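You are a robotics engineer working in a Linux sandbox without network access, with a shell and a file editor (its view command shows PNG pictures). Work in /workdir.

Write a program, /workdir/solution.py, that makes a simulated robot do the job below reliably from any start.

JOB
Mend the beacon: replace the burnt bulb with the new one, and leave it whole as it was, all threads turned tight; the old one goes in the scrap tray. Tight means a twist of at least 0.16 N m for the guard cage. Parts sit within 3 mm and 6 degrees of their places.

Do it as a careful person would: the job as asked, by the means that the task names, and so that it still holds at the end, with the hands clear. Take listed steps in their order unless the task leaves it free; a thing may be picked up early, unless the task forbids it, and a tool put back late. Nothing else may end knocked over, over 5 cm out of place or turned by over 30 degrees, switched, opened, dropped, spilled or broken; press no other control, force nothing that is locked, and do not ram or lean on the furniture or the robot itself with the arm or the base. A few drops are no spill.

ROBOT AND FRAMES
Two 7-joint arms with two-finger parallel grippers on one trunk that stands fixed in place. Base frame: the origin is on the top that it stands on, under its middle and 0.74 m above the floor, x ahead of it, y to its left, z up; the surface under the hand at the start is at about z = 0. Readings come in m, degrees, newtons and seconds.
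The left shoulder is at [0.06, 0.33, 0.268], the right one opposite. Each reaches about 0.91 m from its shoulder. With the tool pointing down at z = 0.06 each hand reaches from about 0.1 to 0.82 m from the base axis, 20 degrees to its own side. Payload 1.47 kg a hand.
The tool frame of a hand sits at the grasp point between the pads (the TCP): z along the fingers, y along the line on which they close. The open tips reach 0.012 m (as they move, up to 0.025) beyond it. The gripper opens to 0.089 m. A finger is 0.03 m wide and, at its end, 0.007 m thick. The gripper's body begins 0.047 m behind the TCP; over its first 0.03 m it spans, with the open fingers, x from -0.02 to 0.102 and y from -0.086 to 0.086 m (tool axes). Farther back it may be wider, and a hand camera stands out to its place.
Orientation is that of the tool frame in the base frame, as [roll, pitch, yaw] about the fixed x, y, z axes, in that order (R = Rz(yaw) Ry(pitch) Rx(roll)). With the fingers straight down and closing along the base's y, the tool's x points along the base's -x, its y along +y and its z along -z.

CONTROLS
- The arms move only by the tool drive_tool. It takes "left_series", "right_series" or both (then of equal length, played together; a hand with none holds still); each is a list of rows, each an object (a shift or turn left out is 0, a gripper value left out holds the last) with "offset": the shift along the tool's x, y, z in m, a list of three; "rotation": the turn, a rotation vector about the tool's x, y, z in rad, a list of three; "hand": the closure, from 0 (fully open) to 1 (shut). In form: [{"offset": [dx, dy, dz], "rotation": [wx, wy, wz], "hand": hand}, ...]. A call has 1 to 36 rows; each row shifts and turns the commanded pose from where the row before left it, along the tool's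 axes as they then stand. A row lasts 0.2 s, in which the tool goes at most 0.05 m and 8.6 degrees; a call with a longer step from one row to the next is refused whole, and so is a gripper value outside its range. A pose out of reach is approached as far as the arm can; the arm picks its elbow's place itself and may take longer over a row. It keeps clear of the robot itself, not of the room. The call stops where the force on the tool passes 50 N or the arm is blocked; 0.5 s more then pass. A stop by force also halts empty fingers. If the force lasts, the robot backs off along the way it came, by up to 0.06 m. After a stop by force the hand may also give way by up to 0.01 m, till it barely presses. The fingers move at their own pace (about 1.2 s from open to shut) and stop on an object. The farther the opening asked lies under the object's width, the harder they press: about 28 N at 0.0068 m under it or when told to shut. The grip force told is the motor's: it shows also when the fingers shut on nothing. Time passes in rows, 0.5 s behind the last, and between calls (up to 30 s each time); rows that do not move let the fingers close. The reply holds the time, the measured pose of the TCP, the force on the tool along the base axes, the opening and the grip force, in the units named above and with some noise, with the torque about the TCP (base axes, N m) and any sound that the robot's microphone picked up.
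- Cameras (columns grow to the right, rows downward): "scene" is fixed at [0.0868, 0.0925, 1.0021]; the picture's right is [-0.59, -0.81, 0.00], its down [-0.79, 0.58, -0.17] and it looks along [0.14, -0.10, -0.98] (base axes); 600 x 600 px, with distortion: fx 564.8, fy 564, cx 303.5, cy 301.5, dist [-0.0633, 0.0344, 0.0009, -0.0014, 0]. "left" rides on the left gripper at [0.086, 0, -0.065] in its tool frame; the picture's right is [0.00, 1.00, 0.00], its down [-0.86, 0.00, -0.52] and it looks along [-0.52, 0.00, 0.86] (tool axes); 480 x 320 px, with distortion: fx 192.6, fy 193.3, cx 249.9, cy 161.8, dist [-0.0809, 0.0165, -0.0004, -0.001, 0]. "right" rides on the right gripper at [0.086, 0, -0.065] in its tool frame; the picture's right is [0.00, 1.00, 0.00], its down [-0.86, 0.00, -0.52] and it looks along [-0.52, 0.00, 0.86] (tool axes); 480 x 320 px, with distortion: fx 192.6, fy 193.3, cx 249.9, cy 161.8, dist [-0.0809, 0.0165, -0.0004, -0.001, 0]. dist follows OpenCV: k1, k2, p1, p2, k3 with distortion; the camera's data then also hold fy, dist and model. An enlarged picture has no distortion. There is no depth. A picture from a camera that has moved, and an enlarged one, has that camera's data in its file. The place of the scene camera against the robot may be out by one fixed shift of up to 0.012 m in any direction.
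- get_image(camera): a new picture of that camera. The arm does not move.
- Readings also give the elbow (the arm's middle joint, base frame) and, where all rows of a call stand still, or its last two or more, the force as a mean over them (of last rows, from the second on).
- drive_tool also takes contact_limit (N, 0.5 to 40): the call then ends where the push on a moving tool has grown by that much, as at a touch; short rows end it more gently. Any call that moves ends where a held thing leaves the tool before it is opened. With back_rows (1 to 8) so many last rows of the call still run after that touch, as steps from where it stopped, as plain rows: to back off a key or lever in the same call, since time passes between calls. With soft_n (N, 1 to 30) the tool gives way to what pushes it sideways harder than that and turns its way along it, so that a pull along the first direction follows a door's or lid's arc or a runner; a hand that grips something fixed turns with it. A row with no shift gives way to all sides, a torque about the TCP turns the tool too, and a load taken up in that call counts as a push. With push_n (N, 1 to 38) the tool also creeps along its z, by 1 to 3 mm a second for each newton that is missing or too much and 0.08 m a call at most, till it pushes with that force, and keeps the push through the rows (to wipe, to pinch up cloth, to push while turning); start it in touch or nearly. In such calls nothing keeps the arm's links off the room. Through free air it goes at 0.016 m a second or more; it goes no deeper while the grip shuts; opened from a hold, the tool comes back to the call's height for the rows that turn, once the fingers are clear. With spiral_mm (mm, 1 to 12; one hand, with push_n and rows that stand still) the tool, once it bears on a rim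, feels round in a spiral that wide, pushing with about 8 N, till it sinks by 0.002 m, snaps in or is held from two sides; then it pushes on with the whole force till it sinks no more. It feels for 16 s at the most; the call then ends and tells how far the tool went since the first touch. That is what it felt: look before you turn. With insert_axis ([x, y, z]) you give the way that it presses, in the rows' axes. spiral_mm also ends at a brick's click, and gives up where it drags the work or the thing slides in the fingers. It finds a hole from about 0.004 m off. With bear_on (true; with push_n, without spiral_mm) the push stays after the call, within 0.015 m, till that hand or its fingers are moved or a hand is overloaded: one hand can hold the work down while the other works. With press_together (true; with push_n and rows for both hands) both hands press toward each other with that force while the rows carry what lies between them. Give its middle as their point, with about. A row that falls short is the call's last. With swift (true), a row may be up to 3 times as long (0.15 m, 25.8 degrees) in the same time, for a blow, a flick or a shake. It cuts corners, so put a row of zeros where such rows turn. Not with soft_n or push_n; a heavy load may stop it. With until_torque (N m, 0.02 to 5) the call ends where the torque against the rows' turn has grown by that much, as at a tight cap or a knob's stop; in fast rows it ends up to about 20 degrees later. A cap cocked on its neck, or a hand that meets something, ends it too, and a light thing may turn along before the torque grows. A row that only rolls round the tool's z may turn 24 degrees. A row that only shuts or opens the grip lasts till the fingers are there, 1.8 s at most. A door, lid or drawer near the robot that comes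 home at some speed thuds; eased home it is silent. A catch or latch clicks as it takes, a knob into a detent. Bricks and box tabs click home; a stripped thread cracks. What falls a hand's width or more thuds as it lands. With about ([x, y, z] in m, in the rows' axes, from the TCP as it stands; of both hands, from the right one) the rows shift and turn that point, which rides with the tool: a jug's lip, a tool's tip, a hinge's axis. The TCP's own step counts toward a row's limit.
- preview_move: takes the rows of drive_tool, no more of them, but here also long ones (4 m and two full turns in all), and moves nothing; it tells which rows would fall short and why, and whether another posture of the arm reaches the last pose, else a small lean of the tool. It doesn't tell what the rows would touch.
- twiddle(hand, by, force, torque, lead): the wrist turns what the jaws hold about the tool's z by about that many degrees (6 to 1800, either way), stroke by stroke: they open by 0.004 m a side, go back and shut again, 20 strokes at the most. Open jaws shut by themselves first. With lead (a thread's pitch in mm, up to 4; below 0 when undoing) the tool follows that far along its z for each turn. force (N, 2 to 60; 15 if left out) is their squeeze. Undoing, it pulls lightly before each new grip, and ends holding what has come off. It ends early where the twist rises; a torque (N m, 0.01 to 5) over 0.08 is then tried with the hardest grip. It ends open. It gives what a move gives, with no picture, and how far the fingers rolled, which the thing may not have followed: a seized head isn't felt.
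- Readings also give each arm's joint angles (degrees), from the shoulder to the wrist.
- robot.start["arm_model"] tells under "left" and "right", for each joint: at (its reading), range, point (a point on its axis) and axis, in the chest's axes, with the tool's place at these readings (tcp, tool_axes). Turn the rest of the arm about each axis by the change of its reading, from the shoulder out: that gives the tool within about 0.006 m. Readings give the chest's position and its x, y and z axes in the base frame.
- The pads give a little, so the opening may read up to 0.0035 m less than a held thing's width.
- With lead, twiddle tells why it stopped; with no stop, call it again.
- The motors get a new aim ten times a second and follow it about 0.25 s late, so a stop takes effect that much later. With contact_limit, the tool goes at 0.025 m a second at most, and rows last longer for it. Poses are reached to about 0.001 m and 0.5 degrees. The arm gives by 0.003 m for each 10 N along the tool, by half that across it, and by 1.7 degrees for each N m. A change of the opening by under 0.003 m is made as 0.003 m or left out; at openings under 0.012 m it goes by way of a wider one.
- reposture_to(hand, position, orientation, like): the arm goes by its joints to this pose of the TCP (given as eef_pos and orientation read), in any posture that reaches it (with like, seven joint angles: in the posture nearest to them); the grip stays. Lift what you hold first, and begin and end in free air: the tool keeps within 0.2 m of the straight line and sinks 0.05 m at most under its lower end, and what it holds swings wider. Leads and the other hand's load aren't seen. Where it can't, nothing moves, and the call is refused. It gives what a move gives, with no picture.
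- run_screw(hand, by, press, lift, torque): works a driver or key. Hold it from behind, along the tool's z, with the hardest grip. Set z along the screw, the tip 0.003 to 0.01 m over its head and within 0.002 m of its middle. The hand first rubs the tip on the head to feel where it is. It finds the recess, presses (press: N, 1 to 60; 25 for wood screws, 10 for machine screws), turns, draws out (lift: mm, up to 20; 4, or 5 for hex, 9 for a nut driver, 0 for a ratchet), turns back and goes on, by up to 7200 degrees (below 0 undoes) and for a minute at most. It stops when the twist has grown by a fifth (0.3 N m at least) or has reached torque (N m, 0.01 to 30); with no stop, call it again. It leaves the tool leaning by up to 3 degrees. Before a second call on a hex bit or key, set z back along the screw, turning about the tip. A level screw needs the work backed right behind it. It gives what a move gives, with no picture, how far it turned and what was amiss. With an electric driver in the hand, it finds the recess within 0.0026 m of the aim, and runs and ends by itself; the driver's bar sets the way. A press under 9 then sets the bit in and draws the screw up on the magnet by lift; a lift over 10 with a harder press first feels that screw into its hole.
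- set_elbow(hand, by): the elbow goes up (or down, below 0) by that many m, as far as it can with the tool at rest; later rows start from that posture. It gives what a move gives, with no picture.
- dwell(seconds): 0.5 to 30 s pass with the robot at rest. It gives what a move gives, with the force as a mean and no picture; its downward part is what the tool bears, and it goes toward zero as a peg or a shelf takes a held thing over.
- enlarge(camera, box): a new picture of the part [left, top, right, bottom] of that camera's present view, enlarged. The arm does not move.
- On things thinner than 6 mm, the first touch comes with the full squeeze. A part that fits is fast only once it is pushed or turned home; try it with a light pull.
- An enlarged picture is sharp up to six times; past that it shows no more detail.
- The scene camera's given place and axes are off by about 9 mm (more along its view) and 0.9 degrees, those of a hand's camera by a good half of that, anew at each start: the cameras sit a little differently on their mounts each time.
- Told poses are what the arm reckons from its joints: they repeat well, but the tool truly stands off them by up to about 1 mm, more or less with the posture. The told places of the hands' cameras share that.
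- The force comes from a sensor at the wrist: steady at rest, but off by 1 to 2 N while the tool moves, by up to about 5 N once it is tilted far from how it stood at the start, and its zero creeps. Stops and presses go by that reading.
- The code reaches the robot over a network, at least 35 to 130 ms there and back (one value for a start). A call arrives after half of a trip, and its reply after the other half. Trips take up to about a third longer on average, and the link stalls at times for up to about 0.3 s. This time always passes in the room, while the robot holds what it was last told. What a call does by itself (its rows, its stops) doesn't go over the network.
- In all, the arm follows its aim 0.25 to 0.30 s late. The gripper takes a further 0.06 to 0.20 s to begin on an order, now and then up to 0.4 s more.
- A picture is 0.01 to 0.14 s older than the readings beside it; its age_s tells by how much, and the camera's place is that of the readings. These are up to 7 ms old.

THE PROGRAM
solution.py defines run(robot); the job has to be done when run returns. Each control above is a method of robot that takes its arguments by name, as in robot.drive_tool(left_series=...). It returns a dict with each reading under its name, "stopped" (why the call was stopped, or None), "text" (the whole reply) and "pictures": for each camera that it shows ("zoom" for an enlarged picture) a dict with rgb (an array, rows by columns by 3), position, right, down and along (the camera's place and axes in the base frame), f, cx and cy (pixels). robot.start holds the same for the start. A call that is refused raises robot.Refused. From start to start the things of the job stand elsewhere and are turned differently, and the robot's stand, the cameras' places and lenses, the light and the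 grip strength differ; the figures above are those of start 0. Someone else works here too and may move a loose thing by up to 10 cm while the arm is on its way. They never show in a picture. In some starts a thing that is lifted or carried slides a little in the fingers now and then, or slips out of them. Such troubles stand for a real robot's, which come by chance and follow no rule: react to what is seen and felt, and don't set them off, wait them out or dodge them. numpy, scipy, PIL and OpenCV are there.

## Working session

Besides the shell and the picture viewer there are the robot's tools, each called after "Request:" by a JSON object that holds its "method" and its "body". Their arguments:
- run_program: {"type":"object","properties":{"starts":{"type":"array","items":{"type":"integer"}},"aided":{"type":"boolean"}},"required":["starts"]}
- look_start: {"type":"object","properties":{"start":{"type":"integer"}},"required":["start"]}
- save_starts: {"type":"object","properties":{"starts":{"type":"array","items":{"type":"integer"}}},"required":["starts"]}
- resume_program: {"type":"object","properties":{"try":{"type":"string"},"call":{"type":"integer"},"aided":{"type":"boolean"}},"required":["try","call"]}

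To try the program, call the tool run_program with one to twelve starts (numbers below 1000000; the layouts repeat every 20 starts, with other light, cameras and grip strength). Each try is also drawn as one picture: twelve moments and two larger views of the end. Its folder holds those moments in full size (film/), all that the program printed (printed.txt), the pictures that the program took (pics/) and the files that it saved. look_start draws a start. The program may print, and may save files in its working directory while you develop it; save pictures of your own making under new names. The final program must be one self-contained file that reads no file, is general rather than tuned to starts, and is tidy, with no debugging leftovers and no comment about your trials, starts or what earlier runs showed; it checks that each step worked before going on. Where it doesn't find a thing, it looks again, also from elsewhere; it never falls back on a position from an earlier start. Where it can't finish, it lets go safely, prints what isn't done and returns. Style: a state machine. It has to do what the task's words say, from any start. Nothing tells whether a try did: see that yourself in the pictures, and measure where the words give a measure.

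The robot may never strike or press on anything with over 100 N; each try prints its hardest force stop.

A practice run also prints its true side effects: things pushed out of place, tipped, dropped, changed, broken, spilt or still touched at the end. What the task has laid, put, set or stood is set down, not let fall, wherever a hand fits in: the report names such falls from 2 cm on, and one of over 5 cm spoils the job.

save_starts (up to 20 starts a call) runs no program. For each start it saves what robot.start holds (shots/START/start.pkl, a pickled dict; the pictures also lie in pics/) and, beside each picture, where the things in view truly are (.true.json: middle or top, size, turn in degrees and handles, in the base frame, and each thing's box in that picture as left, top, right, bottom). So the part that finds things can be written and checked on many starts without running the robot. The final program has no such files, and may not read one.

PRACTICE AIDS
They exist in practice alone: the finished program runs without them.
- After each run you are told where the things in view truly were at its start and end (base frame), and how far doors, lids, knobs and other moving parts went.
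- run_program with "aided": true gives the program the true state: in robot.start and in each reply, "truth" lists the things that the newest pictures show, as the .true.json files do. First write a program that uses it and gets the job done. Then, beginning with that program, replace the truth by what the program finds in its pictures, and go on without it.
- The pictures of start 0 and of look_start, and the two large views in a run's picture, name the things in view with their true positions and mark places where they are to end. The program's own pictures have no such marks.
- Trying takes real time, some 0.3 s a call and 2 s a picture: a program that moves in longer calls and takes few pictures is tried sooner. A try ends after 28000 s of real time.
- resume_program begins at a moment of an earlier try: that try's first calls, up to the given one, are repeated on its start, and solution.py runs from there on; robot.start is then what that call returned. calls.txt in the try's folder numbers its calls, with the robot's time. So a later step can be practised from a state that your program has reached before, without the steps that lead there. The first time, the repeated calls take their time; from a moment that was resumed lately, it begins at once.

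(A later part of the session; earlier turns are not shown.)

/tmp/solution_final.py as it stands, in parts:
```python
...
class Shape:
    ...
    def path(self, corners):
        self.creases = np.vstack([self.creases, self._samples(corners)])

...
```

View /workdir/runs/051_start314/film.png

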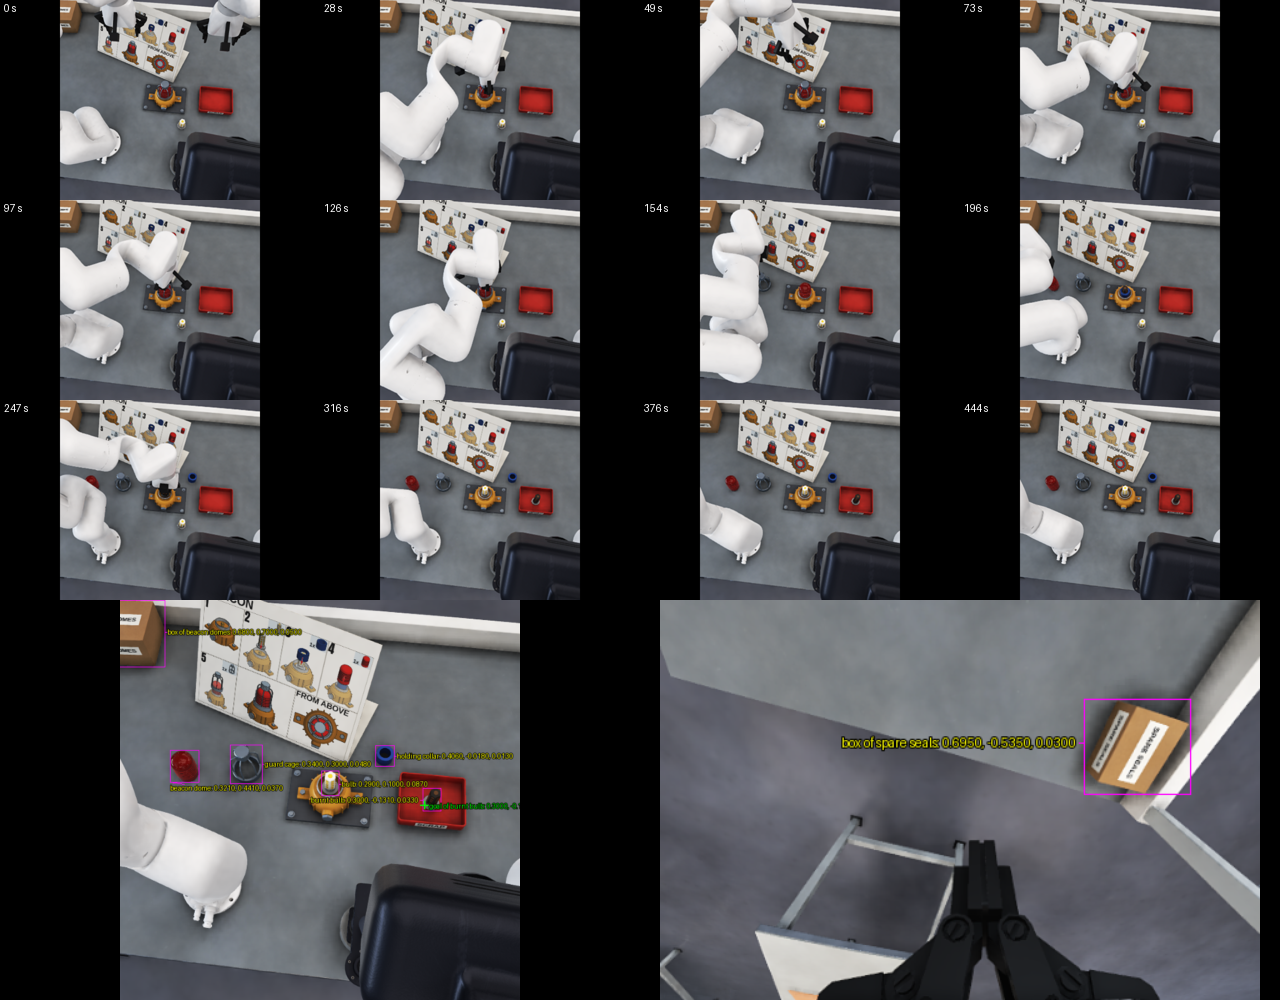

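View /workdir/runs/051_start322/film.png

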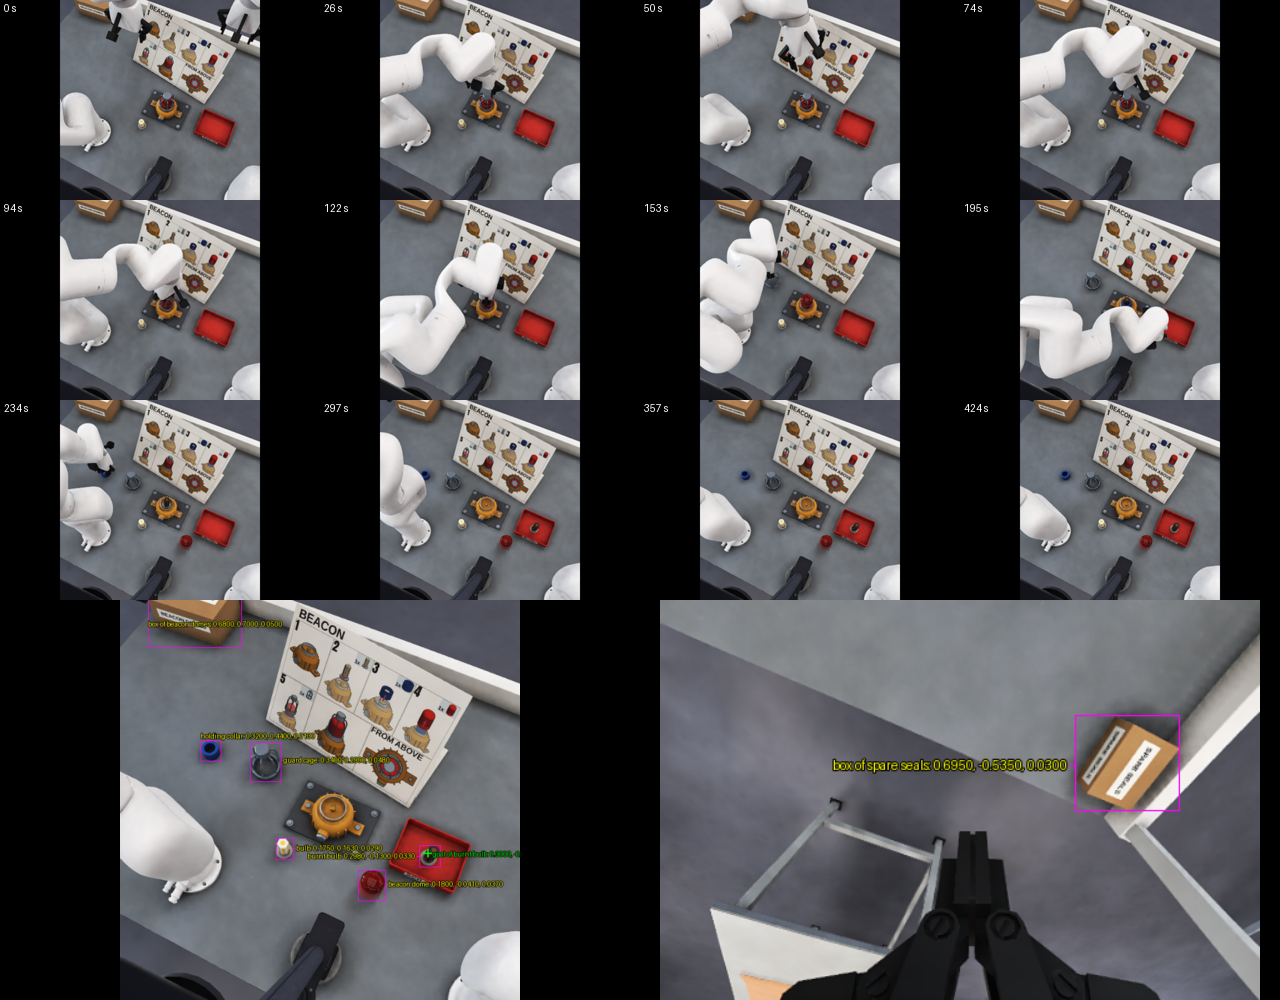

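```bash
cd /workdir; cat src/b_shapes.py src/d_bench.py
```

```text
# ---------------------------------------------------------------- shapes

class Shape:
    """What shows of a thing and what room it takes, given in mm in its own frame."""

    def __init__(self, spacing):
        self.spacing = spacing
        self.creases, self.walls, self.wires = np.zeros((0, 6)), np.zeros((0, 6)), np.zeros((0, 7))
        self.patches, self.cloud = np.zeros((0, 3)), np.zeros((0, 3))
        self.caps, self.solids, self.sheets = [], [], []

    def _samples(self, corners):
        corners, samples = np.array(corners, float), []
        for a, b in zip(corners, corners[1:]):
            n = max(1, round(np.linalg.norm(b - a) / self.spacing))
            samples += [np.r_[(a + (b - a) * (k + 0.5) / n) * MM, unit(b - a)] for k in range(n)]
        return np.array(samples)

    def path(self, corners):
        self.creases = np.vstack([self.creases, self._samples(corners)])

    def ring(self, radius, z, centre=(0, 0), sides=None):
        """A level circle, or a polygon with a side across x and this radius to its corners."""
        sides = sides or max(16, round(2 * np.pi * radius / self.spacing))
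        angles = (np.arange(sides + 1) + 0.5) * 2 * np.pi / sides
        self.path([(centre[0] + radius * np.cos(a), centre[1] + radius * np.sin(a), z) for a in angles])

    def rectangle(self, x, y, z):
        self.path([(x, y, z), (-x, y, z), (-x, -y, z), (x, -y, z), (x, y, z)])

    def wire(self, corners, radius):
        samples = self._samples(corners)
        self.wires = np.vstack([self.wires, np.c_[samples, np.full(len(samples), radius * MM)]])

    def wall(self, radius, low, high):
        """A cylinder whose outline shows."""
        self.walls = np.vstack([self.walls, self._samples([(radius, 0, low), (radius, 0, high)])])

    def cap(self, radius, low, high):
        """The upper half of a spheroid whose outline shows."""
        self.caps.append((np.array([radius, radius, high - low]) * MM, low * MM * UP))

    def solid(self, profile, bore=-1.0):
        """A turned body, as (radius, z) upward, which hides what is behind it."""
        self.solids.append((np.array(profile, float) * MM, bore * MM))

    def sheet(self, corner, along, up):
        """A flat rectangle, which hides what is behind it."""
        self.sheets.append(np.array([corner, along, up]) * MM)

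    def paint(self, *points):
        """Points that show the thing's colour."""
        self.patches = np.vstack([self.patches, np.vstack(points) * MM])

    def fill(self, *points):
        """Points on the bounds of the room that the thing takes."""
        self.cloud = np.vstack([self.cloud, np.vstack(points) * MM])

    def envelope(self, profile):
        for (r0, z0), (r1, z1) in zip(profile, profile[1:]):
            for s in between(0, 1, 3 / np.hypot(r1 - r0, z1 - z0)):
                self.fill(circle(r0 + s * (r1 - r0), z0 + s * (z1 - z0), 3))

    def slab(self, x, y, z):
        self.fill(grid(between(-x, x, 2.5), between(-y, y, 2.5), [z]))

    def hides(self, points, eye, depth=0.1):
        """Which of the points the solids and sheets hide from the eye."""
        hidden, sight = np.zeros(len(points), bool), eye - points
        for corner, *sides in self.sheets:
            normal = np.cross(*sides)
            cut = ((corner - points) @ normal / (sight @ normal))[:, None]
            spot = (points + cut * sight - corner) @ np.linalg.pinv(sides)
            hidden |= (np.abs(np.c_[cut, spot] - 0.5) < 0.495).all(axis=1)
        if self.solids:
            steps = np.r_[1 * MM, 2 * MM, np.arange(3 * MM, depth, 3 * MM)]
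            rays = points[:, None] + steps[:, None] * unit(sight)[:, None]
            radius, z = np.hypot(rays[..., 0], rays[..., 1]), rays[..., 2]
            for profile, bore in self.solids:
                outer = np.interp(z, profile[:, 1], profile[:, 0], left=0, right=0)
                hidden |= ((radius < outer - 0.3 * MM) & (radius > bore + 0.3 * MM)).any(axis=1)
        return hidden

    def edges(self, eye):
        """Points and directions of the edges and outlines, as they stand to the eye."""
        found = [self.creases]
        across = unit(np.cross(self.wires[:, 3:6], eye - self.wires[:, :3])) * self.wires[:, 6:]
        walls = self.walls[self.walls[:, 0] < np.hypot(*eye[:2])]
        for side in (-1, 1):
            found.append(np.c_[self.wires[:, :3] + side * across, self.wires[:, 3:6]])
            a = np.arctan2(eye[1], eye[0]) + side * np.arccos(walls[:, 0] / np.hypot(*eye[:2]))
            found.append(np.c_[walls[:, 0] * np.cos(a), walls[:, 0] * np.sin(a), walls[:, 2:]])
        for radii, centre in self.caps:
            toward = (eye - centre) / radii
            share = min(1 / (toward @ toward), 0.9)
            u = unit(np.cross(toward, UP + 1e-6))
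            v, a = np.cross(unit(toward), u), np.radians(np.arange(0, 360, 4))[:, None]
            rim = share * toward + np.sqrt(1 - share) * (np.cos(a) * u + np.sin(a) * v)
            found.append(np.c_[centre + rim * radii, unit((np.cos(a) * v - np.sin(a) * u) * radii)][rim[:, 2] > 0])
        return np.hsplit(np.vstack(found), 2)


def beacon_shape():
    shape = Shape(3.0)
    shape.rectangle(94.8, 65, 5.5)
    for side in (-1, 1):
        shape.ring(8, 9, (side * 82, 52))
        shape.ring(8, 9, (side * 82, -52))
        shape.path([(side * x, y, 15) for x, y in ((54, -13.6), (73.8, -13.6), (73.8, 13.6), (54, 13.6))])
        shape.ring(6.1, 21.7, (side * 62, 0), sides=6)
        shape.fill(circle(7, 13, 3) + (side * 82, 52, 0), circle(7, 13, 3) + (side * 82, -52, 0))
    shape.ring(29, 69.5)
    shape.ring(26, 69.5)
    shape.solid([(54, 0), (54, 38), (49, 48), (43, 57.5)])
    shape.solid([(29, 57), (29, 69.2)], bore=26)
    shape.paint(circle(48, 51, 12))
    shape.slab(95, 65, 6)
    shape.slab(74, 14, 22)
    shape.slab(14, 72, 40)
    shape.envelope([(56, 0), (55, 40), (43, 58), (29, 58), (29, 70), (0, 70)])
    return shape


def cage_shape():
    shape = Shape(2.0)
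    for radius, z in ((34, 0), (34, 15.3), (29.3, 0), (29.3, 15.3), (16.3, 77), (14.8, 96)):
        shape.ring(radius, z)
    shape.wall(34, 0, 15.3)
    shape.wall(16.3, 77, 94)
    for angle in range(0, 360, 60):
        shape.wire(apply(turned("z", angle), [(31.7, 0, 17), (31.7, 0, 62), (25.9, 0, 74), (17, 0, 77.4)]), 1.6)
    shape.solid([(34, 0.3), (34, 15)], bore=29.3)
    shape.solid([(16.3, 77.3), (16.3, 94), (14.8, 95.7)])
    shape.paint(circle(16.5, 85, 6), circle(9, 96, 6))
    shape.envelope([(34, 0), (34, 62), (27, 76), (16, 80), (16, 96), (0, 96)])
    return shape


def dome_shape():
    shape = Shape(2.0)
    shape.ring(25.3, 0)
    shape.ring(23.2, 0)
    shape.wall(25.8, 0, 57)
    shape.cap(25.1, 58, 75.3)
    shape.solid([(25.2, 0.1), (25.2, 55), (23, 62), (17.5, 68), (9, 72)])
    shape.paint(circle(25.4, 25, 12), circle(25.4, 45, 12), circle(18, 69, 12))
    shape.envelope([(26, 0), (26, 60), (18, 70), (0, 74)])
    return shape


def collar_shape():
    shape = Shape(2.0)
    for radius, z in ((20.5, 0.4), (14.4, 0), (19.7, 26), (13.4, 26)):
        shape.ring(radius, z)
    shape.wall(20.4, 1, 25)
    shape.solid([(20.2, 0.6), (20.2, 25.4)], bore=13.6)
    shape.paint(circle(17, 0, 8), circle(20.5, 16, 8), circle(17, 26, 8))
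    shape.envelope([(20.5, 0), (20.5, 26), (0, 26)])
    return shape


def bulb_shape():
    shape = Shape(1.5)
    for radius, z in ((17.4, 0.2), (18.4, 4.8), (4.9, 58.6)):
        shape.ring(radius, z)
    shape.ring(12.7, 14.4, sides=6)
    shape.ring(12.5, 57.3, sides=6)
    for angle in range(0, 360, 60):
        shape.path(apply(turned("z", angle + 30), [(12.5, 0, 14.4), (12.5, 0, 56)]))
        for z in (21.7, 31.7, 41.7, 51.7):
            chip = [(11.3, 3.1 * a, z + 3.3 * b) for a, b in ((-1, -1), (1, -1), (1, 1), (-1, 1), (-1, -1))]
            shape.path(apply(turned("z", angle), chip))
    shape.solid([(17.2, 0.5), (18.3, 4.5)])
    shape.solid([(11, 3), (11, 57.3)])
    shape.paint(circle(11.6, 27, 5), circle(11.6, 37, 5), circle(11.6, 47, 5), circle(8, 58, 8))
    shape.envelope([(19, 0), (19, 5), (12.5, 5), (12.5, 58), (0, 58)])
    return shape


def tray_shape():
    shape = Shape(4.0)
    shape.rectangle(74.5, 59.5, 29)
    shape.paint(grid([-50, -25, 0, 25, 50], [-35, 0, 35], [4]))
    shape.slab(72, 57, 4)
    for side in (-1, 1):
        shape.fill(grid([side * 72, side * 75], between(-60, 60, 2.5), [30]),
                   grid(between(-75, 75, 2.5), [side * 57, side * 60], [30]))
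    return shape


def leaflet_shape():
    """An easel that faces its own -y."""
    shape = Shape(8.0)
    foot, head = np.array([0, -94, 1]), np.array([0, 53, 265])
    width = np.array([211, 0, 0])
    shape.path([head - width, foot - width, foot + width, head + width])
    shape.sheet(foot - width, 2 * width, head - foot)
    shape.paint([foot + a * width + b * (head - foot) for a, b in grid(span(0.9, 0.15), [0.08, 0.3, 0.5])])
    shape.fill([foot + a * width + b * (head - foot) for a, b in grid(span(1, 0.0125), between(0, 1, 0.02))])
    shape.fill(grid(between(-210, 210, 2.5), between(53, 97, 2.5), [265]))
    return shape


# ---------------------------------------------------------------- the things on the bench

PITCH, THREAD = 0.002, 0.006    # of the cage's thread: its rise per turn and in all
CELL = 0.004                    # of the height map
MAP_CORNER, MAP_SIZE = np.array([-0.3, -1.0]), np.array([350, 500])


class Thing:
    def __init__(self, name, shape, colour):
        self.name, self.shape, self.colour = name, shape, colour
        self.pose = None

    def points(self, pose=None):
        return apply(self.pose if pose is None else pose, self.shape.cloud)


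class Part(Thing):
    """A loose part, with its origin in the middle of its foot and z along its axis.

    width: between the jaws; floor: how near its foot the fingers may come; seat: its foot's height in the beacon;
    lying: its tilt when it lies on its side; sides: 6, or 0 for a round part.
    """

    def __init__(self, name, shape, colour, width, floor, seat, lying, sides):
        super().__init__(name, shape, colour)
        self.width, self.floor, self.seat, self.lying, self.sides = width, floor, seat, lying, sides
        self.height = shape.cloud[:, 2].max()
        self.shaded = Thing(name, shape, None)      # in the hand's shadow its colour tells nothing

    def middle(self, pose=None):
        return apply(self.pose if pose is None else pose, self.height / 2 * UP)

    def flipped(self, pose):
        """The pose end for end."""
        return pose @ frame(self.height * UP) @ turned("y", 180)

    def attitudes(self, tilts):
        """The part's poses at these tilts in all headings, resting on z = 0 with its middle over the origin."""
        poses = []
        for angle in tilts:
            for heading in range(0, 360, 15) if angle % 180 else [0]:
                for spin in range(0, 60, 30 if angle % 180 else 15) if self.sides else [0]:
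                    pose = turned("z", heading) @ turned("y", angle) @ turned("z", spin)
                    poses.append(shifted(pose, -np.r_[self.middle(pose)[:2], self.points(pose)[:, 2].min()]))
        return poses


class HeightMap:
    """How high things stand over the table, widened by a margin."""

    def __init__(self, points, margin):
        heights = np.zeros(MAP_SIZE, np.float32)
        np.maximum.at(heights, self._cells(points), points[:, 2])
        size = 2 * round(margin / CELL) + 1
        self.heights = cv2.dilate(heights, cv2.getStructuringElement(cv2.MORPH_ELLIPSE, (size, size)))

    @staticmethod
    def _cells(points):
        return tuple(np.clip((points[:, :2] - MAP_CORNER) / CELL, 0, MAP_SIZE - 1).astype(int).T)

    def clearance(self, points):
        return np.min(points[:, 2] - self.heights[self._cells(points)])


class Bench:
    """What is known of the things. The pose of a part is None while it is held."""

    def __init__(self):
        self.beacon = Thing("beacon", beacon_shape(), "orange")
        self.tray = Thing("scrap tray", tray_shape(), "red")
        self.leaflet = Thing("leaflet", leaflet_shape(), "paper")
        self.cage = Part("guard cage", cage_shape(), "steel", 0.032, 0.081, 0.058, 96, 6)
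        self.dome = Part("dome", dome_shape(), "red", 0.051, 0.030, 0.058, 90, 0)
        self.collar = Part("holding collar", collar_shape(), "blue", 0.041, 0.012, 0.0625, 90, 0)
        self.burnt = Part("burnt bulb", bulb_shape(), "dark", 0.0217, 0.022, 0.058, 97, 6)
        self.bulb = Part("new bulb", bulb_shape(), "light", 0.0217, 0.022, 0.058, 97, 6)
        self.parts = [self.burnt, self.bulb, self.collar, self.dome, self.cage]

    def things(self, but=None):
        return [t for t in (self.beacon, self.tray, self.leaflet, *self.parts) if t.pose is not None and t is not but]

    def others(self, thing, point, sheets=True):
        """(shape, pose) of what may hide a thing that is at this point."""
        return [(t.shape, t.pose) for t in self.things(but=thing)
                if (sheets and t.shape.sheets) or (t.shape.solids and apart(t.pose[:3, 3], point) < 0.16)]

    def heights(self, margin, but=None):
        return HeightMap(np.vstack([np.zeros((1, 3))] + [t.points() for t in self.things(but)]), margin)

    def socket(self, z=0.0):
        return shifted(self.beacon.pose, z * UP)

    def place_beacon(self, pose):
        """Corrects the beacon's pose, and with it those of the parts on it."""
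        for part in self.stack():
            part.pose = pose @ inverse(self.beacon.pose) @ part.pose
        self.beacon.pose = pose

    def on_beacon(self, part):
        return part.pose is not None and apart(part.middle(), self.socket()[:3, 3]) < 0.045 and part.middle()[2] > 0.06

    def stack(self):
        """The parts on the beacon, innermost first."""
        return [part for part in self.parts if self.on_beacon(part)]

    def top(self):
        return max(thing.points()[:, 2].max() for thing in [self.beacon] + self.stack())

    def on_thread(self):
        """Whether the cage rests on its thread or is screwed on."""
        cage = self.cage
        return (self.on_beacon(cage) and apart(cage.pose[:3, 3], self.socket()[:3, 3]) < 0.004
                and cage.pose[2, 3] < cage.seat + THREAD + 0.003)

    def seated(self, part):
        return (part.pose is not None and tilt(part.pose) < 4
                and np.linalg.norm(part.pose[:3, 3] - self.socket(part.seat)[:3, 3]) < 0.0028)

    def in_tray(self, part):
        if part.pose is None:
            return False
        points = apply(inverse(self.tray.pose), part.points())
        return (np.abs(points[:, :2]) < (0.076, 0.061)).all() and points[:, 2].min() < 0.012

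    def note(self, part, pose):
        """Records where a part was seen, without the slight errors of height and tilt that pictures leave."""
        if tilt(pose) < 5:
            pose = plumb(pose if pose[2, 3] > 0.003 else at_height(pose, 0))
        part.pose = pose
        if part is self.cage and self.on_thread():
            part.pose = frame(self.socket(pose[2, 3])[:3, 3], plumb(pose)[:3, :3])

    def find_flat(self, view, thing, yaws):
        """The likeness and pose of a thing that stays flat on the table."""
        nearest = self.beacon.pose[0, 3] + 0.08 if thing is self.leaflet else 0.05
        places = grid(between(nearest, 0.85, 0.007), span(0.65, 0.007), [0])
        v, u, _ = view.locate(places)
        patch = cv2.morphologyEx(view.colours[thing.colour].astype(np.uint8), cv2.MORPH_OPEN, np.ones((3, 3)))
        places = places[cv2.dilate(patch, np.ones((25, 25)))[v, u] > 0]
        if not len(places):
            return 0.0, None
        if thing is not self.beacon:
            view = view.silhouettes(thing.colour)
        centre = places.mean(axis=0)
        rough = scan([view], thing, [shifted(turned("z", yaw), centre) for yaw in yaws], places - centre, 0.012)
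        high = 10 if thing is self.beacon else HELD     # the beacon is found before the camera's place is measured
        likeness, pose = best([refine([view], thing, pose, (10, 10, high, HELD, HELD, 4), reaches=2 * COARSE)
                               for _, pose in best(rough, 4)])[0]
        return likeness, at_height(pose, 0)

    def candidates(self, view, part, centre, radius, tilts):
        """Places round the centre, on the table or on the beacon, where the view seems to show the part."""
        rough, poses = [], part.attitudes(tilts)
        shifts = grid(span(0.03, 0.003), span(0.03, 0.003), [0])
        tall = HeightMap(np.vstack([t.points() for t in (self.beacon, self.leaflet) if t.pose is not None]), 0)
        for tile in centre * (1, 1, 0) + grid(span(radius, 0.06), span(radius, 0.06), [0]):
            if view.locate(tile)[2]:
                others = self.others(part, tile, sheets=False)
                found = scan([view], part, [shifted(p, tile) for p in poses], shifts, 0.004, others)
                rough += best([f for f in found if tall.clearance(part.middle(f[1])[None]) > -0.01])
        socket = self.socket(part.seat)[:3, 3]
        if 0 in tilts and apart(socket, centre) < radius:
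            shifts = grid(span(0.015, 0.003), span(0.015, 0.003), between(0, 0.06, 0.004))
            for poses in (part.attitudes([0]), part.attitudes([20, part.lying])):
                rough += best(scan([view], part, [shifted(p, socket) for p in poses], shifts, 0.004,
                                   self.others(part, socket)))
        return best([self.settle([view], part, pose) for score, pose in best(rough, 6) if score > LIKELY], 3)

    def settle(self, views, part, pose, reaches=COARSE):
        """Refines a part's pose; one view tells little of its height and tilt."""
        high, lean = (0.7, 1.5) if len(views) == 1 else (5, 8)
        others = self.others(part, pose[:3, 3])
        return refine(views, part, pose, (5, 5, high, lean, lean, 10), others, frame(part.middle(pose)), reaches)

    def pinpoint(self, views, part, pose):
        """The likeness and pose, at any tilt, of a part that is near this pose in views from different sides."""
        def judged(start):
            fit = self.settle(views, part, start)[1]
            return np.mean([refine([view], part, fit, (1, 1, 1, 0.3, 0.3, 1), others)[0] for view in views]), fit

        def tried(poses, rise):
            shifts = grid(span(0.02, 0.004), span(0.02, 0.004), span(rise, 0.004))
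            return [judged(found) for _, found in best(scan(views, part, poses, shifts, 0.0045, others), 6)]

        def merit(result):      # the two ends of a round part look much alike, but its colour stops at its outline
            return result[0] - (0 if part.sides else np.mean([view.spill(part, result[1]) for view in views]))

        middle, others = part.middle(pose), self.others(part, pose[:3, 3])
        results = [judged(pose)]
        for tilts, rise in (((0, 180), 0.045), ((12, 25, 42, 60, 78, part.lying, 105, 122, 138, 155), 0.018)):
            if max(map(merit, results)) < PLAIN:
                results += tried([shifted(p, middle - part.middle(p)) for p in part.attitudes(tilts)], rise)
        if not part.sides:
            results += tried([part.flipped(max(results, key=merit)[1])], 0.018)
        return max(results, key=merit)

    def confirm(self, view, part):
        """The likeness and pose of a part that should be about where it was seen."""
        others = self.others(part, part.pose[:3, 3])
        spins = [turned("z", spin) for spin in ([0, 12, 24, 36, 48] if part.sides else [0])]
        shifts, expected = grid(span(0.024, 0.002), span(0.024, 0.002), [0]), []
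        if self.on_beacon(part):
            shifts = grid(span(0.004, 0.002), span(0.004, 0.002), span(0.014, 0.002))
            homes = [self.socket(part.seat) @ spin for spin in spins]
            home = best(scan([view], part, homes, np.zeros((1, 3)), 0.002, others))[0][1]
            expected = [refine([view], part, home, (0.5, 0.5, 0.3, 0.3, 0.3, 5), others)]
        rough = scan([view], part, [part.pose @ spin for spin in spins], shifts, 0.003, others)
        starts = [part.pose] + [pose for _, pose in best(rough, 3)]
        likeness, pose = prefer(expected, [self.settle([view], part, pose, COARSE[2:]) for pose in starts])
        if not part.sides and not self.on_beacon(part):
            return prefer([(likeness, pose)], [self.settle([view], part, part.flipped(pose))])
        return likeness, pose

    def between_jaws(self, view, part):
        """The likeness and pose of a part that the open hand stands round."""
        return refine([view], part.shaded, part.pose, (3, 3, 0.7, 1.5, 1.5, 5), self.others(part, part.pose[:3, 3]),
                      frame(part.middle()), COARSE[2:])

    def in_hand(self, view, part, hold):
        """The likeness and the pose in the tool frame of a held part, which may have slid and swung."""
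        pinch, pose = view.tool @ frame((0, 0, 0.012)), view.tool @ hold
        others, shaded = self.others(part, pinch[:3, 3]), part.shaded
        spins = [turned("z", spin) for spin in ([0, 15, 30, 45] if part.sides else [0])]
        slides = between(-0.012, 0.036, 0.001)

        def fits(swings, across, count):
            poses = [pinch @ turned("y", swing) @ inverse(pinch) @ pose @ spin for swing in swings for spin in spins]
            shifts = grid(across, [0], slides) @ view.tool[:3, :3].T
            return [found for _, found in best(scan([view], shaded, poses, shifts, 0.002, others), count)]

        def swung(start):
            return refine([view], shaded, start, (2, 0.3, 3, 0.7, 3, 3), others, pinch, COARSE[2:])

        straight = [refine([view], shaded, start, (0.4, 0.3, 2, 0.2, 0.2, 3), others, pinch)
                    for start in [pose] + fits([0], [0], 2)]
        askew = [swung(best(straight)[0][1])]
        if best(straight + askew)[0][0] < PLAIN:
            askew += [swung(start) for start in fits(span(36, 6), span(0.014, 0.002), 4)]
        likeness, pose = prefer(straight, askew)
        return likeness, inverse(view.tool) @ pose

    def sight_beacon(self, view, load):
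        """Corrects the beacon's place by a view past the load, a (shape, pose) pair."""
        others = [load] + [(part.shape, part.pose) for part in self.stack()]
        likeness, pose = refine([view], self.beacon, self.beacon.pose, (1, 1, HELD, HELD, HELD, HELD), others)
        if likeness > SURE:
            self.place_beacon(plumb(at_height(pose, 0)))

    def calibrate(self, views):
        """Fits the camera's mount and the beacon's pose to views from all sides; gives the likeness and both."""
        beacon, stack = self.beacon, [(part.shape, part.pose) for part in self.stack()]
        shifts, seen = grid(span(0.03, 0.003), span(0.03, 0.003), span(0.015, 0.005)), []
        for view in views:
            rough = scan([view], beacon, [beacon.pose], shifts, 0.004, stack)[0][1]
            seen += list(refine([view], beacon, rough, (5, 5, 5, 0.5, 0.5, 2), stack, reaches=COARSE)[1][:3, 3])
        slopes = np.vstack([np.c_[-view.pose[:3, :3], np.eye(3, 2)] for view in views])
        first = np.linalg.lstsq(slopes, seen, rcond=None)[0]        # the camera's shift and the beacon's place
        start, camera = frame((*first[3:], 0), beacon.pose[:3, :3]), views[0].mount @ frame(first[:3])

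        def placed(z):
            return lambda x: (start @ twist([x[6], x[7], z, 0, 0, x[8]]), camera @ twist(x[:6]))

        spread = [0.004, 0.004, 0.008, 0.01, 0.01, 0.01, 0.004, 0.004, 0.02]
        sights = [(view, beacon.shape, stack, placed(0)) for view in views]
        if self.seated(self.cage):
            sights += [(view, self.cage.shape, stack[:-1], placed(self.cage.seat)) for view in views]
        x = adjust(sights, spread, np.r_[0.01, 0.008, 0.006, COARSE, FINE[-2:]])
        pose, mount = placed(0)(x)
        return min(view.likeness(beacon, pose, stack) for view in views), mount, pose
```

```bash
cd /workdir; cat dev/osc.py dev/plib.py dev/show.py dev/build.sh dev/harness.py; ls runs/051_start322/pics/*.png | xargs -n1 basename | tr '\n' ' '; cat runs/051_start322/pics/006_zoom.json
```

```text
from plib import *
import json
S=shots('045_start206'); sn=snaps('045_start206')
s0=next(s for s in sn if s['state']=='approach' and s['part']=='new bulb')
A=s0['arms']['left']['arm']
arm=Arm.__new__(Arm); vars(arm).update(A); arm.side='left'
b=bench_snap(s0)
def view(i,opening=0.0437):
    d=json.load(open(f'/workdir/runs/044_start206/pics/{i:03d}_zoom.json')); d['rgb']=cv2.imread(f'/workdir/runs/044_start206/pics/{i:03d}_zoom.png')[...,::-1].copy()
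    d={k:(np.array(v) if isinstance(v,list) else v) for k,v in d.items()}
    tool=camera_pose(d)@inverse(arm.camera)
    return View(d,arm.mount,tool,opening,arm.grey)
print({t.name:(t.pose[:3,3]*1000).round() for t in b.things()})
v=view(255); b.bulb.pose=None
for p in (b.cage,b.collar):
    p.pose=None
    c=b.candidates(v,p,np.array([0.28,0.25,0]),0.15,[0]); b.note(p,c[0][1]); print(p.name,c[0][0],p.pose[:3,3]*1000)
c=b.candidates(view(226),b.bulb,np.array([0.26,0.24,0]),0.15,[0]); b.note(b.bulb,c[0][1]); print(c[0][0],b.bulb.pose[:3,3]*1000)
pil=Pilot(arm,b); arm.opening=0.0437
for i in (240,243,246,249,252,279,282,285,289,292,312):
    v=view(i); l,pose=b.confirm(v,b.bulb); b.note(b.bulb,pose); arm.aim=v.tool
    arm.turn_to=lambda g:(wrap(yaw_and_swing(g)[0]-yaw_and_swing(arm.aim)[0]),0)
    ap=pil.appraiser(b.bulb)
    part=b.bulb; hand = hand_points(part.width + GAP) + (finger_reach(part.width) - finger_reach(part.width + GAP)) * UP
    close=b.heights(0.004,but=part); wide=b.heights(0.016,but=part)
    print(i,f'{l:.2f}',(pose[:3,3]*1000).round(1),'yaw',round(bearing(pose[:3,0]),1),'hand',round(yaw_and_swing(arm.aim)[0]),[(round(yaw_and_swing(g.pose)[0]),round(ap(g),0)) for g in grasps(part,part.pose,True)])
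from show import *
for f in ('e_arm','f_plan'): exec(open(f'/workdir/src/{f}.py').read())
def snaps(r): return pickle.load(open(f'/workdir/runs/{r}/snaps.pkl','rb'))['snaps']
def bench_snap(s):
    b=Bench()
    for t in (b.beacon,b.tray,b.leaflet,*b.parts): t.pose=s['poses'].get(t.name)
    return b
"""show.py RUN i j k ... : views with the overlay of what the program believed"""
from vlib import *
def shots(r): return pickle.load(open(f'/workdir/runs/{r}/shots.pkl','rb'))
def view_of(s): return View(s['picture'],s['mount'],s['tool'],s['opening'],s['grey'])
def bench_of(s):
    b=Bench()
    for t in (b.beacon,b.tray,b.leaflet,*b.parts): t.pose=s['poses'].get(t.name)
    return b
def part_of(b,n): return next(p for p in b.parts if p.name==n)
if __name__=='__main__':
    ims=[]; r=None
    for a in sys.argv[1:]:
        if '_' in a: r=a; S=shots(r); continue
        s=S[int(a)]; b=bench_of(s); v=view_of(s)
        items=[(t.shape,t.pose) for t in b.things()]
        if s['part'] and s['part'] not in s['poses'] and s['hold'] is not None and s['state'] in('lift','aim_off','lower'): items.append((part_of(b,s['part']).shape,s['tool']@s['hold']))
        im=draw(v,items if os.environ.get('OV','1')=='1' else [],others=items)
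        cv2.putText(im,f"{r} #{a} {s['state']}",(5,20),0,0.7,(0,255,0),2); ims.append(im)
    sheet(ims,'/workdir/my/z.png',2 if len(ims)<7 else 3,800 if len(ims)<7 else 600)
#!/bin/bash
# build.sh [extra dev files]: joins src/*.py into solution.py
cd /workdir; python3 - "$@" <<'PY'
import glob,sys
s='\n\n\n'.join(open(f).read().strip('\n') for f in sorted(glob.glob('src/*.py')))+'\n'
for f in sys.argv[1:]: s+=open('dev/'+f).read()
open('solution.py','w').write(s); compile(s,'solution.py','exec'); print(len(s.split('\n')),'lines')
PY


# ======================= dev harness (not part of the final program)
import pickle, time, traceback
_LOG = open('log.txt', 'w'); _SHOTS = []; _S = {'truth': {}, 'n': 0, 't': 0}
_NAMES = {'guard cage': 'guard cage', 'dome': 'beacon dome', 'holding collar': 'holding collar', 'burnt bulb': 'burnt bulb', 'new bulb': 'bulb', 'scrap tray': 'scrap tray', 'leaflet': 'leaflet'}
def _log(*a): print(f"[{_S['n']:3d} {_S['t']:6.1f}]", *a, file=_LOG, flush=True)
def _v(x): return '(' + ' '.join(f'{1000*a:.1f}' for a in x) + ')'
def _p(thing, pose):
    if pose is None: return 'None'
    m = thing.middle(pose) if isinstance(thing, Part) else pose[:3, 3]
    s = f'{_v(m)} tilt {tilt(pose):.1f} yaw {bearing(pose[:3,0]):.0f}'
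    t = _S['truth'].get(_NAMES.get(thing.name))
    if t: s += f" ERR {_v((m - t['centre'])[:3 if isinstance(thing, Part) else 2])} true tilt {t.get('tilt')} yaw {t.get('yaw')}"
    return s
class _Robot:
    def __init__(s, r): s._r = r; s.start = r.start; s.Refused = r.Refused
    def __getattr__(s, name):
        def call(**kw):
            r = getattr(s._r, name)(**kw); _S['n'] += 1; _S['t'] = r.get('t', _S['t'])
            if r.get('pictures') and name == 'enlarge':
                _S['truth'] = {t['name']: t for t in r.get('truth', []) if 'centre' in t}
            if name == 'preview_move':
                if 'every row is in reach' not in r['text']: _log('   preview:', r['text'][:160].replace('\n', ' '))
            elif name == 'dwell': _log('   dwell', _v(r['left_eef_pos']), _v(r['right_eef_pos']))
            elif name != 'enlarge':
                h = 'left' if 'left_series' in kw or kw.get('hand') == 'left' else 'right'
                extra = [l[:110] for l in r['text'].split('\n') if not l.startswith(('left_', 'right_', 'chest', 't:', 'truth', 'left joints', 'right joints')) and l and l[:30] not in str(r['stopped'])]
                opts = {k: v for k, v in kw.items() if 'series' not in k}
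                if r['stopped'] or extra or opts or _VERBOSE or _S.get('state') in ('unscrew', 'tighten'):
                    _log(f"   {h[0]} {len(kw.get(h+'_series', []))} {opts} p={_v(r[h+'_eef_pos'])} F={r[h+'_wrist_force']} Tz={r[h+'_wrist_torque'][2]} w={r[h+'_gripper_width']} j7={r[h+'_joint angles'][6]} e={r[h+'_elbow'][2]:.2f} {str(r['stopped'] or '')[:50]} {extra or ''}")
            return r
        return call
_VERBOSE = False
MAX_MOVES = 18
def _wrap(cls, name, show):
    f = getattr(cls, name)
    def g(self, *a, **k):
        t0 = time.process_time(); r = f(self, *a, **k)
        _log(f'  {name} #{len(_SHOTS)-1} {time.process_time()-t0:.1f}s', show(self, r, *a, **k)); return r
    setattr(cls, name, g)
_wrap(Bench, 'find_flat', lambda s, r, v, t, y: f'{t.name} {r[0]:.2f} {_p(t, r[1])}')
_wrap(Bench, 'confirm', lambda s, r, v, p: f'{p.name} {r[0]:.2f} {_p(p, r[1])}')
_wrap(Bench, 'between_jaws', lambda s, r, v, p: f'{p.name} {r[0]:.2f} {_p(p, r[1])}')
_wrap(Bench, 'pinpoint', lambda s, r, v, p, q: f'{p.name} {r[0]:.2f} {_p(p, r[1])}')
_wrap(Bench, 'in_hand', lambda s, r, v, p, h: f'{p.name} {r[0]:.2f} hold {_v(r[1][:3,3])} swing {180-tilt(r[1]):.1f} | {_p(p, v.tool @ r[1])}')
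_wrap(Bench, 'candidates', lambda s, r, v, p, *a: f'{p.name} {a[2]} ' + ' | '.join(f'{q:.2f} {_p(p, P)}' for q, P in r))
_wrap(Bench, 'calibrate', lambda s, r, v: f'{len(v)} views {r[0]:.2f} mount {_v(r[1][:3,3])} {np.degrees(Rotation.from_matrix(r[1][:3,:3]).as_rotvec()).round(2)} beacon {_p(s.beacon, r[2])}')
_wrap(Bench, 'sight_beacon', lambda s, r, *a: _p(s.beacon, s.beacon.pose))
_view_init = View.__init__
def _keep(self, picture, mount, tool, opening, grey=None):
    _view_init(self, picture, mount, tool, opening, grey)
    job = _S.get('job')
    _SHOTS.append(dict(picture=dict(picture), mount=mount, tool=tool, opening=opening, grey=self.grey, truth=_S['truth'], state=_S.get('state'),
                       poses={t.name: t.pose.copy() for t in job.bench.things()}, part=job.part and job.part.name, hold=None if job.hold is None else job.hold.copy()))
View.__init__ = _keep
def _trace(name):
    f = getattr(Job, name)
    def g(self, *a):
        _S['state'] = name
        if not a: _snap(self, name)
        _log(name.upper(), self.part.name if self.part else '', self.goal.name if self.goal else '', self.arm.side, 'elbow', _v(self.arm.read('elbow')), *a); return f(self, *a)
    setattr(Job, name, g)
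for _n, _f in list(vars(Job).items()):
    if callable(_f) and _n not in ('__init__', 'run', 'next_move', 'see_hold', 'regrip', 'doubt', 'verify', 'guesses', 'locate_flat', 'decide', 'tray_stayed'): _trace(_n)
_SNAPS = []
def _snap(job, state):
    arms = {p.arm.side: dict(arm={k: copy.deepcopy(v) for k, v in vars(p.arm).items() if k not in ('robot', 'reply', 'lens')}, load=p.load, blocked=list(p.blocked)) for p in (job.pilot, job.idle)}
    b = job.bench
    _SNAPS.append(dict(n=_S['n'], state=state, arms=arms, side=job.arm.side, poses={t.name: t.pose.copy() for t in b.things()}, part=job.part and job.part.name, goal=job.goal and job.goal.name,
                       doubted={p.name: copy.copy(v) for p, v in job.doubted.items()}, plain={k: copy.deepcopy(v) for k, v in vars(job).items() if k not in ('bench', 'pilot', 'idle', 'part', 'goal', 'doubted')}))
def _restore(robot, snap):
    start = dict(robot.start); start['pictures'] = {k: dict(v, rgb=np.zeros((320, 480, 3), np.uint8)) for k, v in snap['lenses'].items()}
    r = _Robot(robot); r.start = start; job = Job(r); b = job.bench
    if snap['side'] != job.arm.side: job.pilot, job.idle = job.idle, job.pilot
    for p in (job.pilot, job.idle):
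        d = snap['arms'][p.arm.side]; vars(p.arm).update(d['arm']); p.load, p.blocked = d['load'], d['blocked']
    things = {t.name: t for t in (b.beacon, b.tray, b.leaflet, *b.parts)}
    for n, pose in snap['poses'].items(): things[n].pose = pose
    vars(job).update(snap['plain']); job.part = things.get(snap['part']); job.goal = snap['goal'] and Goal[snap['goal']]
    job.doubted = {things[n]: v for n, v in snap['doubted'].items()}; _S['n'] = snap['n']
    return job
_RESUME = None
def _first(job, state): return state
def run(robot):
    job = _S['job'] = _restore(robot, _RESUME) if _RESUME else Job(_Robot(robot))
    try:
        if _RESUME:
            def once():
                del job.survey
                return _first(job, getattr(job, _RESUME['state']))
            job.survey = once
        job.run()
    except Exception: _log(traceback.format_exc()); raise
    finally:
        _log('END moves', job.moves, 'upsets', job.upsets, 'handovers', job.handovers, 'twist', job.twist, 'trouble', job.trouble, 'cpu', round(time.process_time()))
        pickle.dump(_SHOTS, open('shots.pkl', 'wb'))
        pickle.dump(dict(snaps=_SNAPS, lenses={p.arm.side: {k: v for k, v in p.arm.lens.items() if k != 'rgb'} for p in (job.pilot, job.idle)}), open('snaps.pkl', 'wb'))
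000_left.png 000_right.png 000_scene.png 006_zoom.png 010_zoom.png 013_zoom.png 017_zoom.png 020_zoom.png 024_zoom.png 028_zoom.png 032_zoom.png 037_zoom.png 041_zoom.png 044_zoom.png 045_zoom.png 047_zoom.png 048_zoom.png 078_zoom.png 112_zoom.png 116_zoom.png 126_zoom.png 130_zoom.png 137_zoom.png 141_zoom.png 149_zoom.png 154_zoom.png 161_zoom.png 164_zoom.png 173_zoom.png 179_zoom.png 186_zoom.png 189_zoom.png 190_zoom.png 197_zoom.png 206_zoom.png 209_zoom.png 213_zoom.png 216_zoom.png 219_zoom.png {"position": [0.3, 0.0801, 0.4202], "right": [-0.4973, 0.8676, 0.0031], "down": [0.852, 0.4877, 0.1909], "along": [0.1641, 0.0976, -0.9816], "f": 173.8, "cx": 248.2, "cy": 161.3, "age_s": 0.04}
```

```bash
cd /workdir; python3 - <<'E'
import cv2,numpy as np,glob,os
for r in ('051_start314','051_start322'):
    fs=sorted(glob.glob(f'runs/{r}/pics/*_zoom.png'))
    ims=[]
    for f in fs:
        im=cv2.resize(cv2.imread(f),(300,200)); cv2.putText(im,os.path.basename(f)[:3],(4,18),0,0.6,(0,255,0),2); ims.append(im)
    while len(ims)%6: ims.append(np.zeros_like(ims[0]))
    cv2.imwrite(f'my/{r}.png',np.vstack([np.hstack(ims[i:i+6]) for i in range(0,len(ims),6)]))
E
```

```text
(no output)
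```

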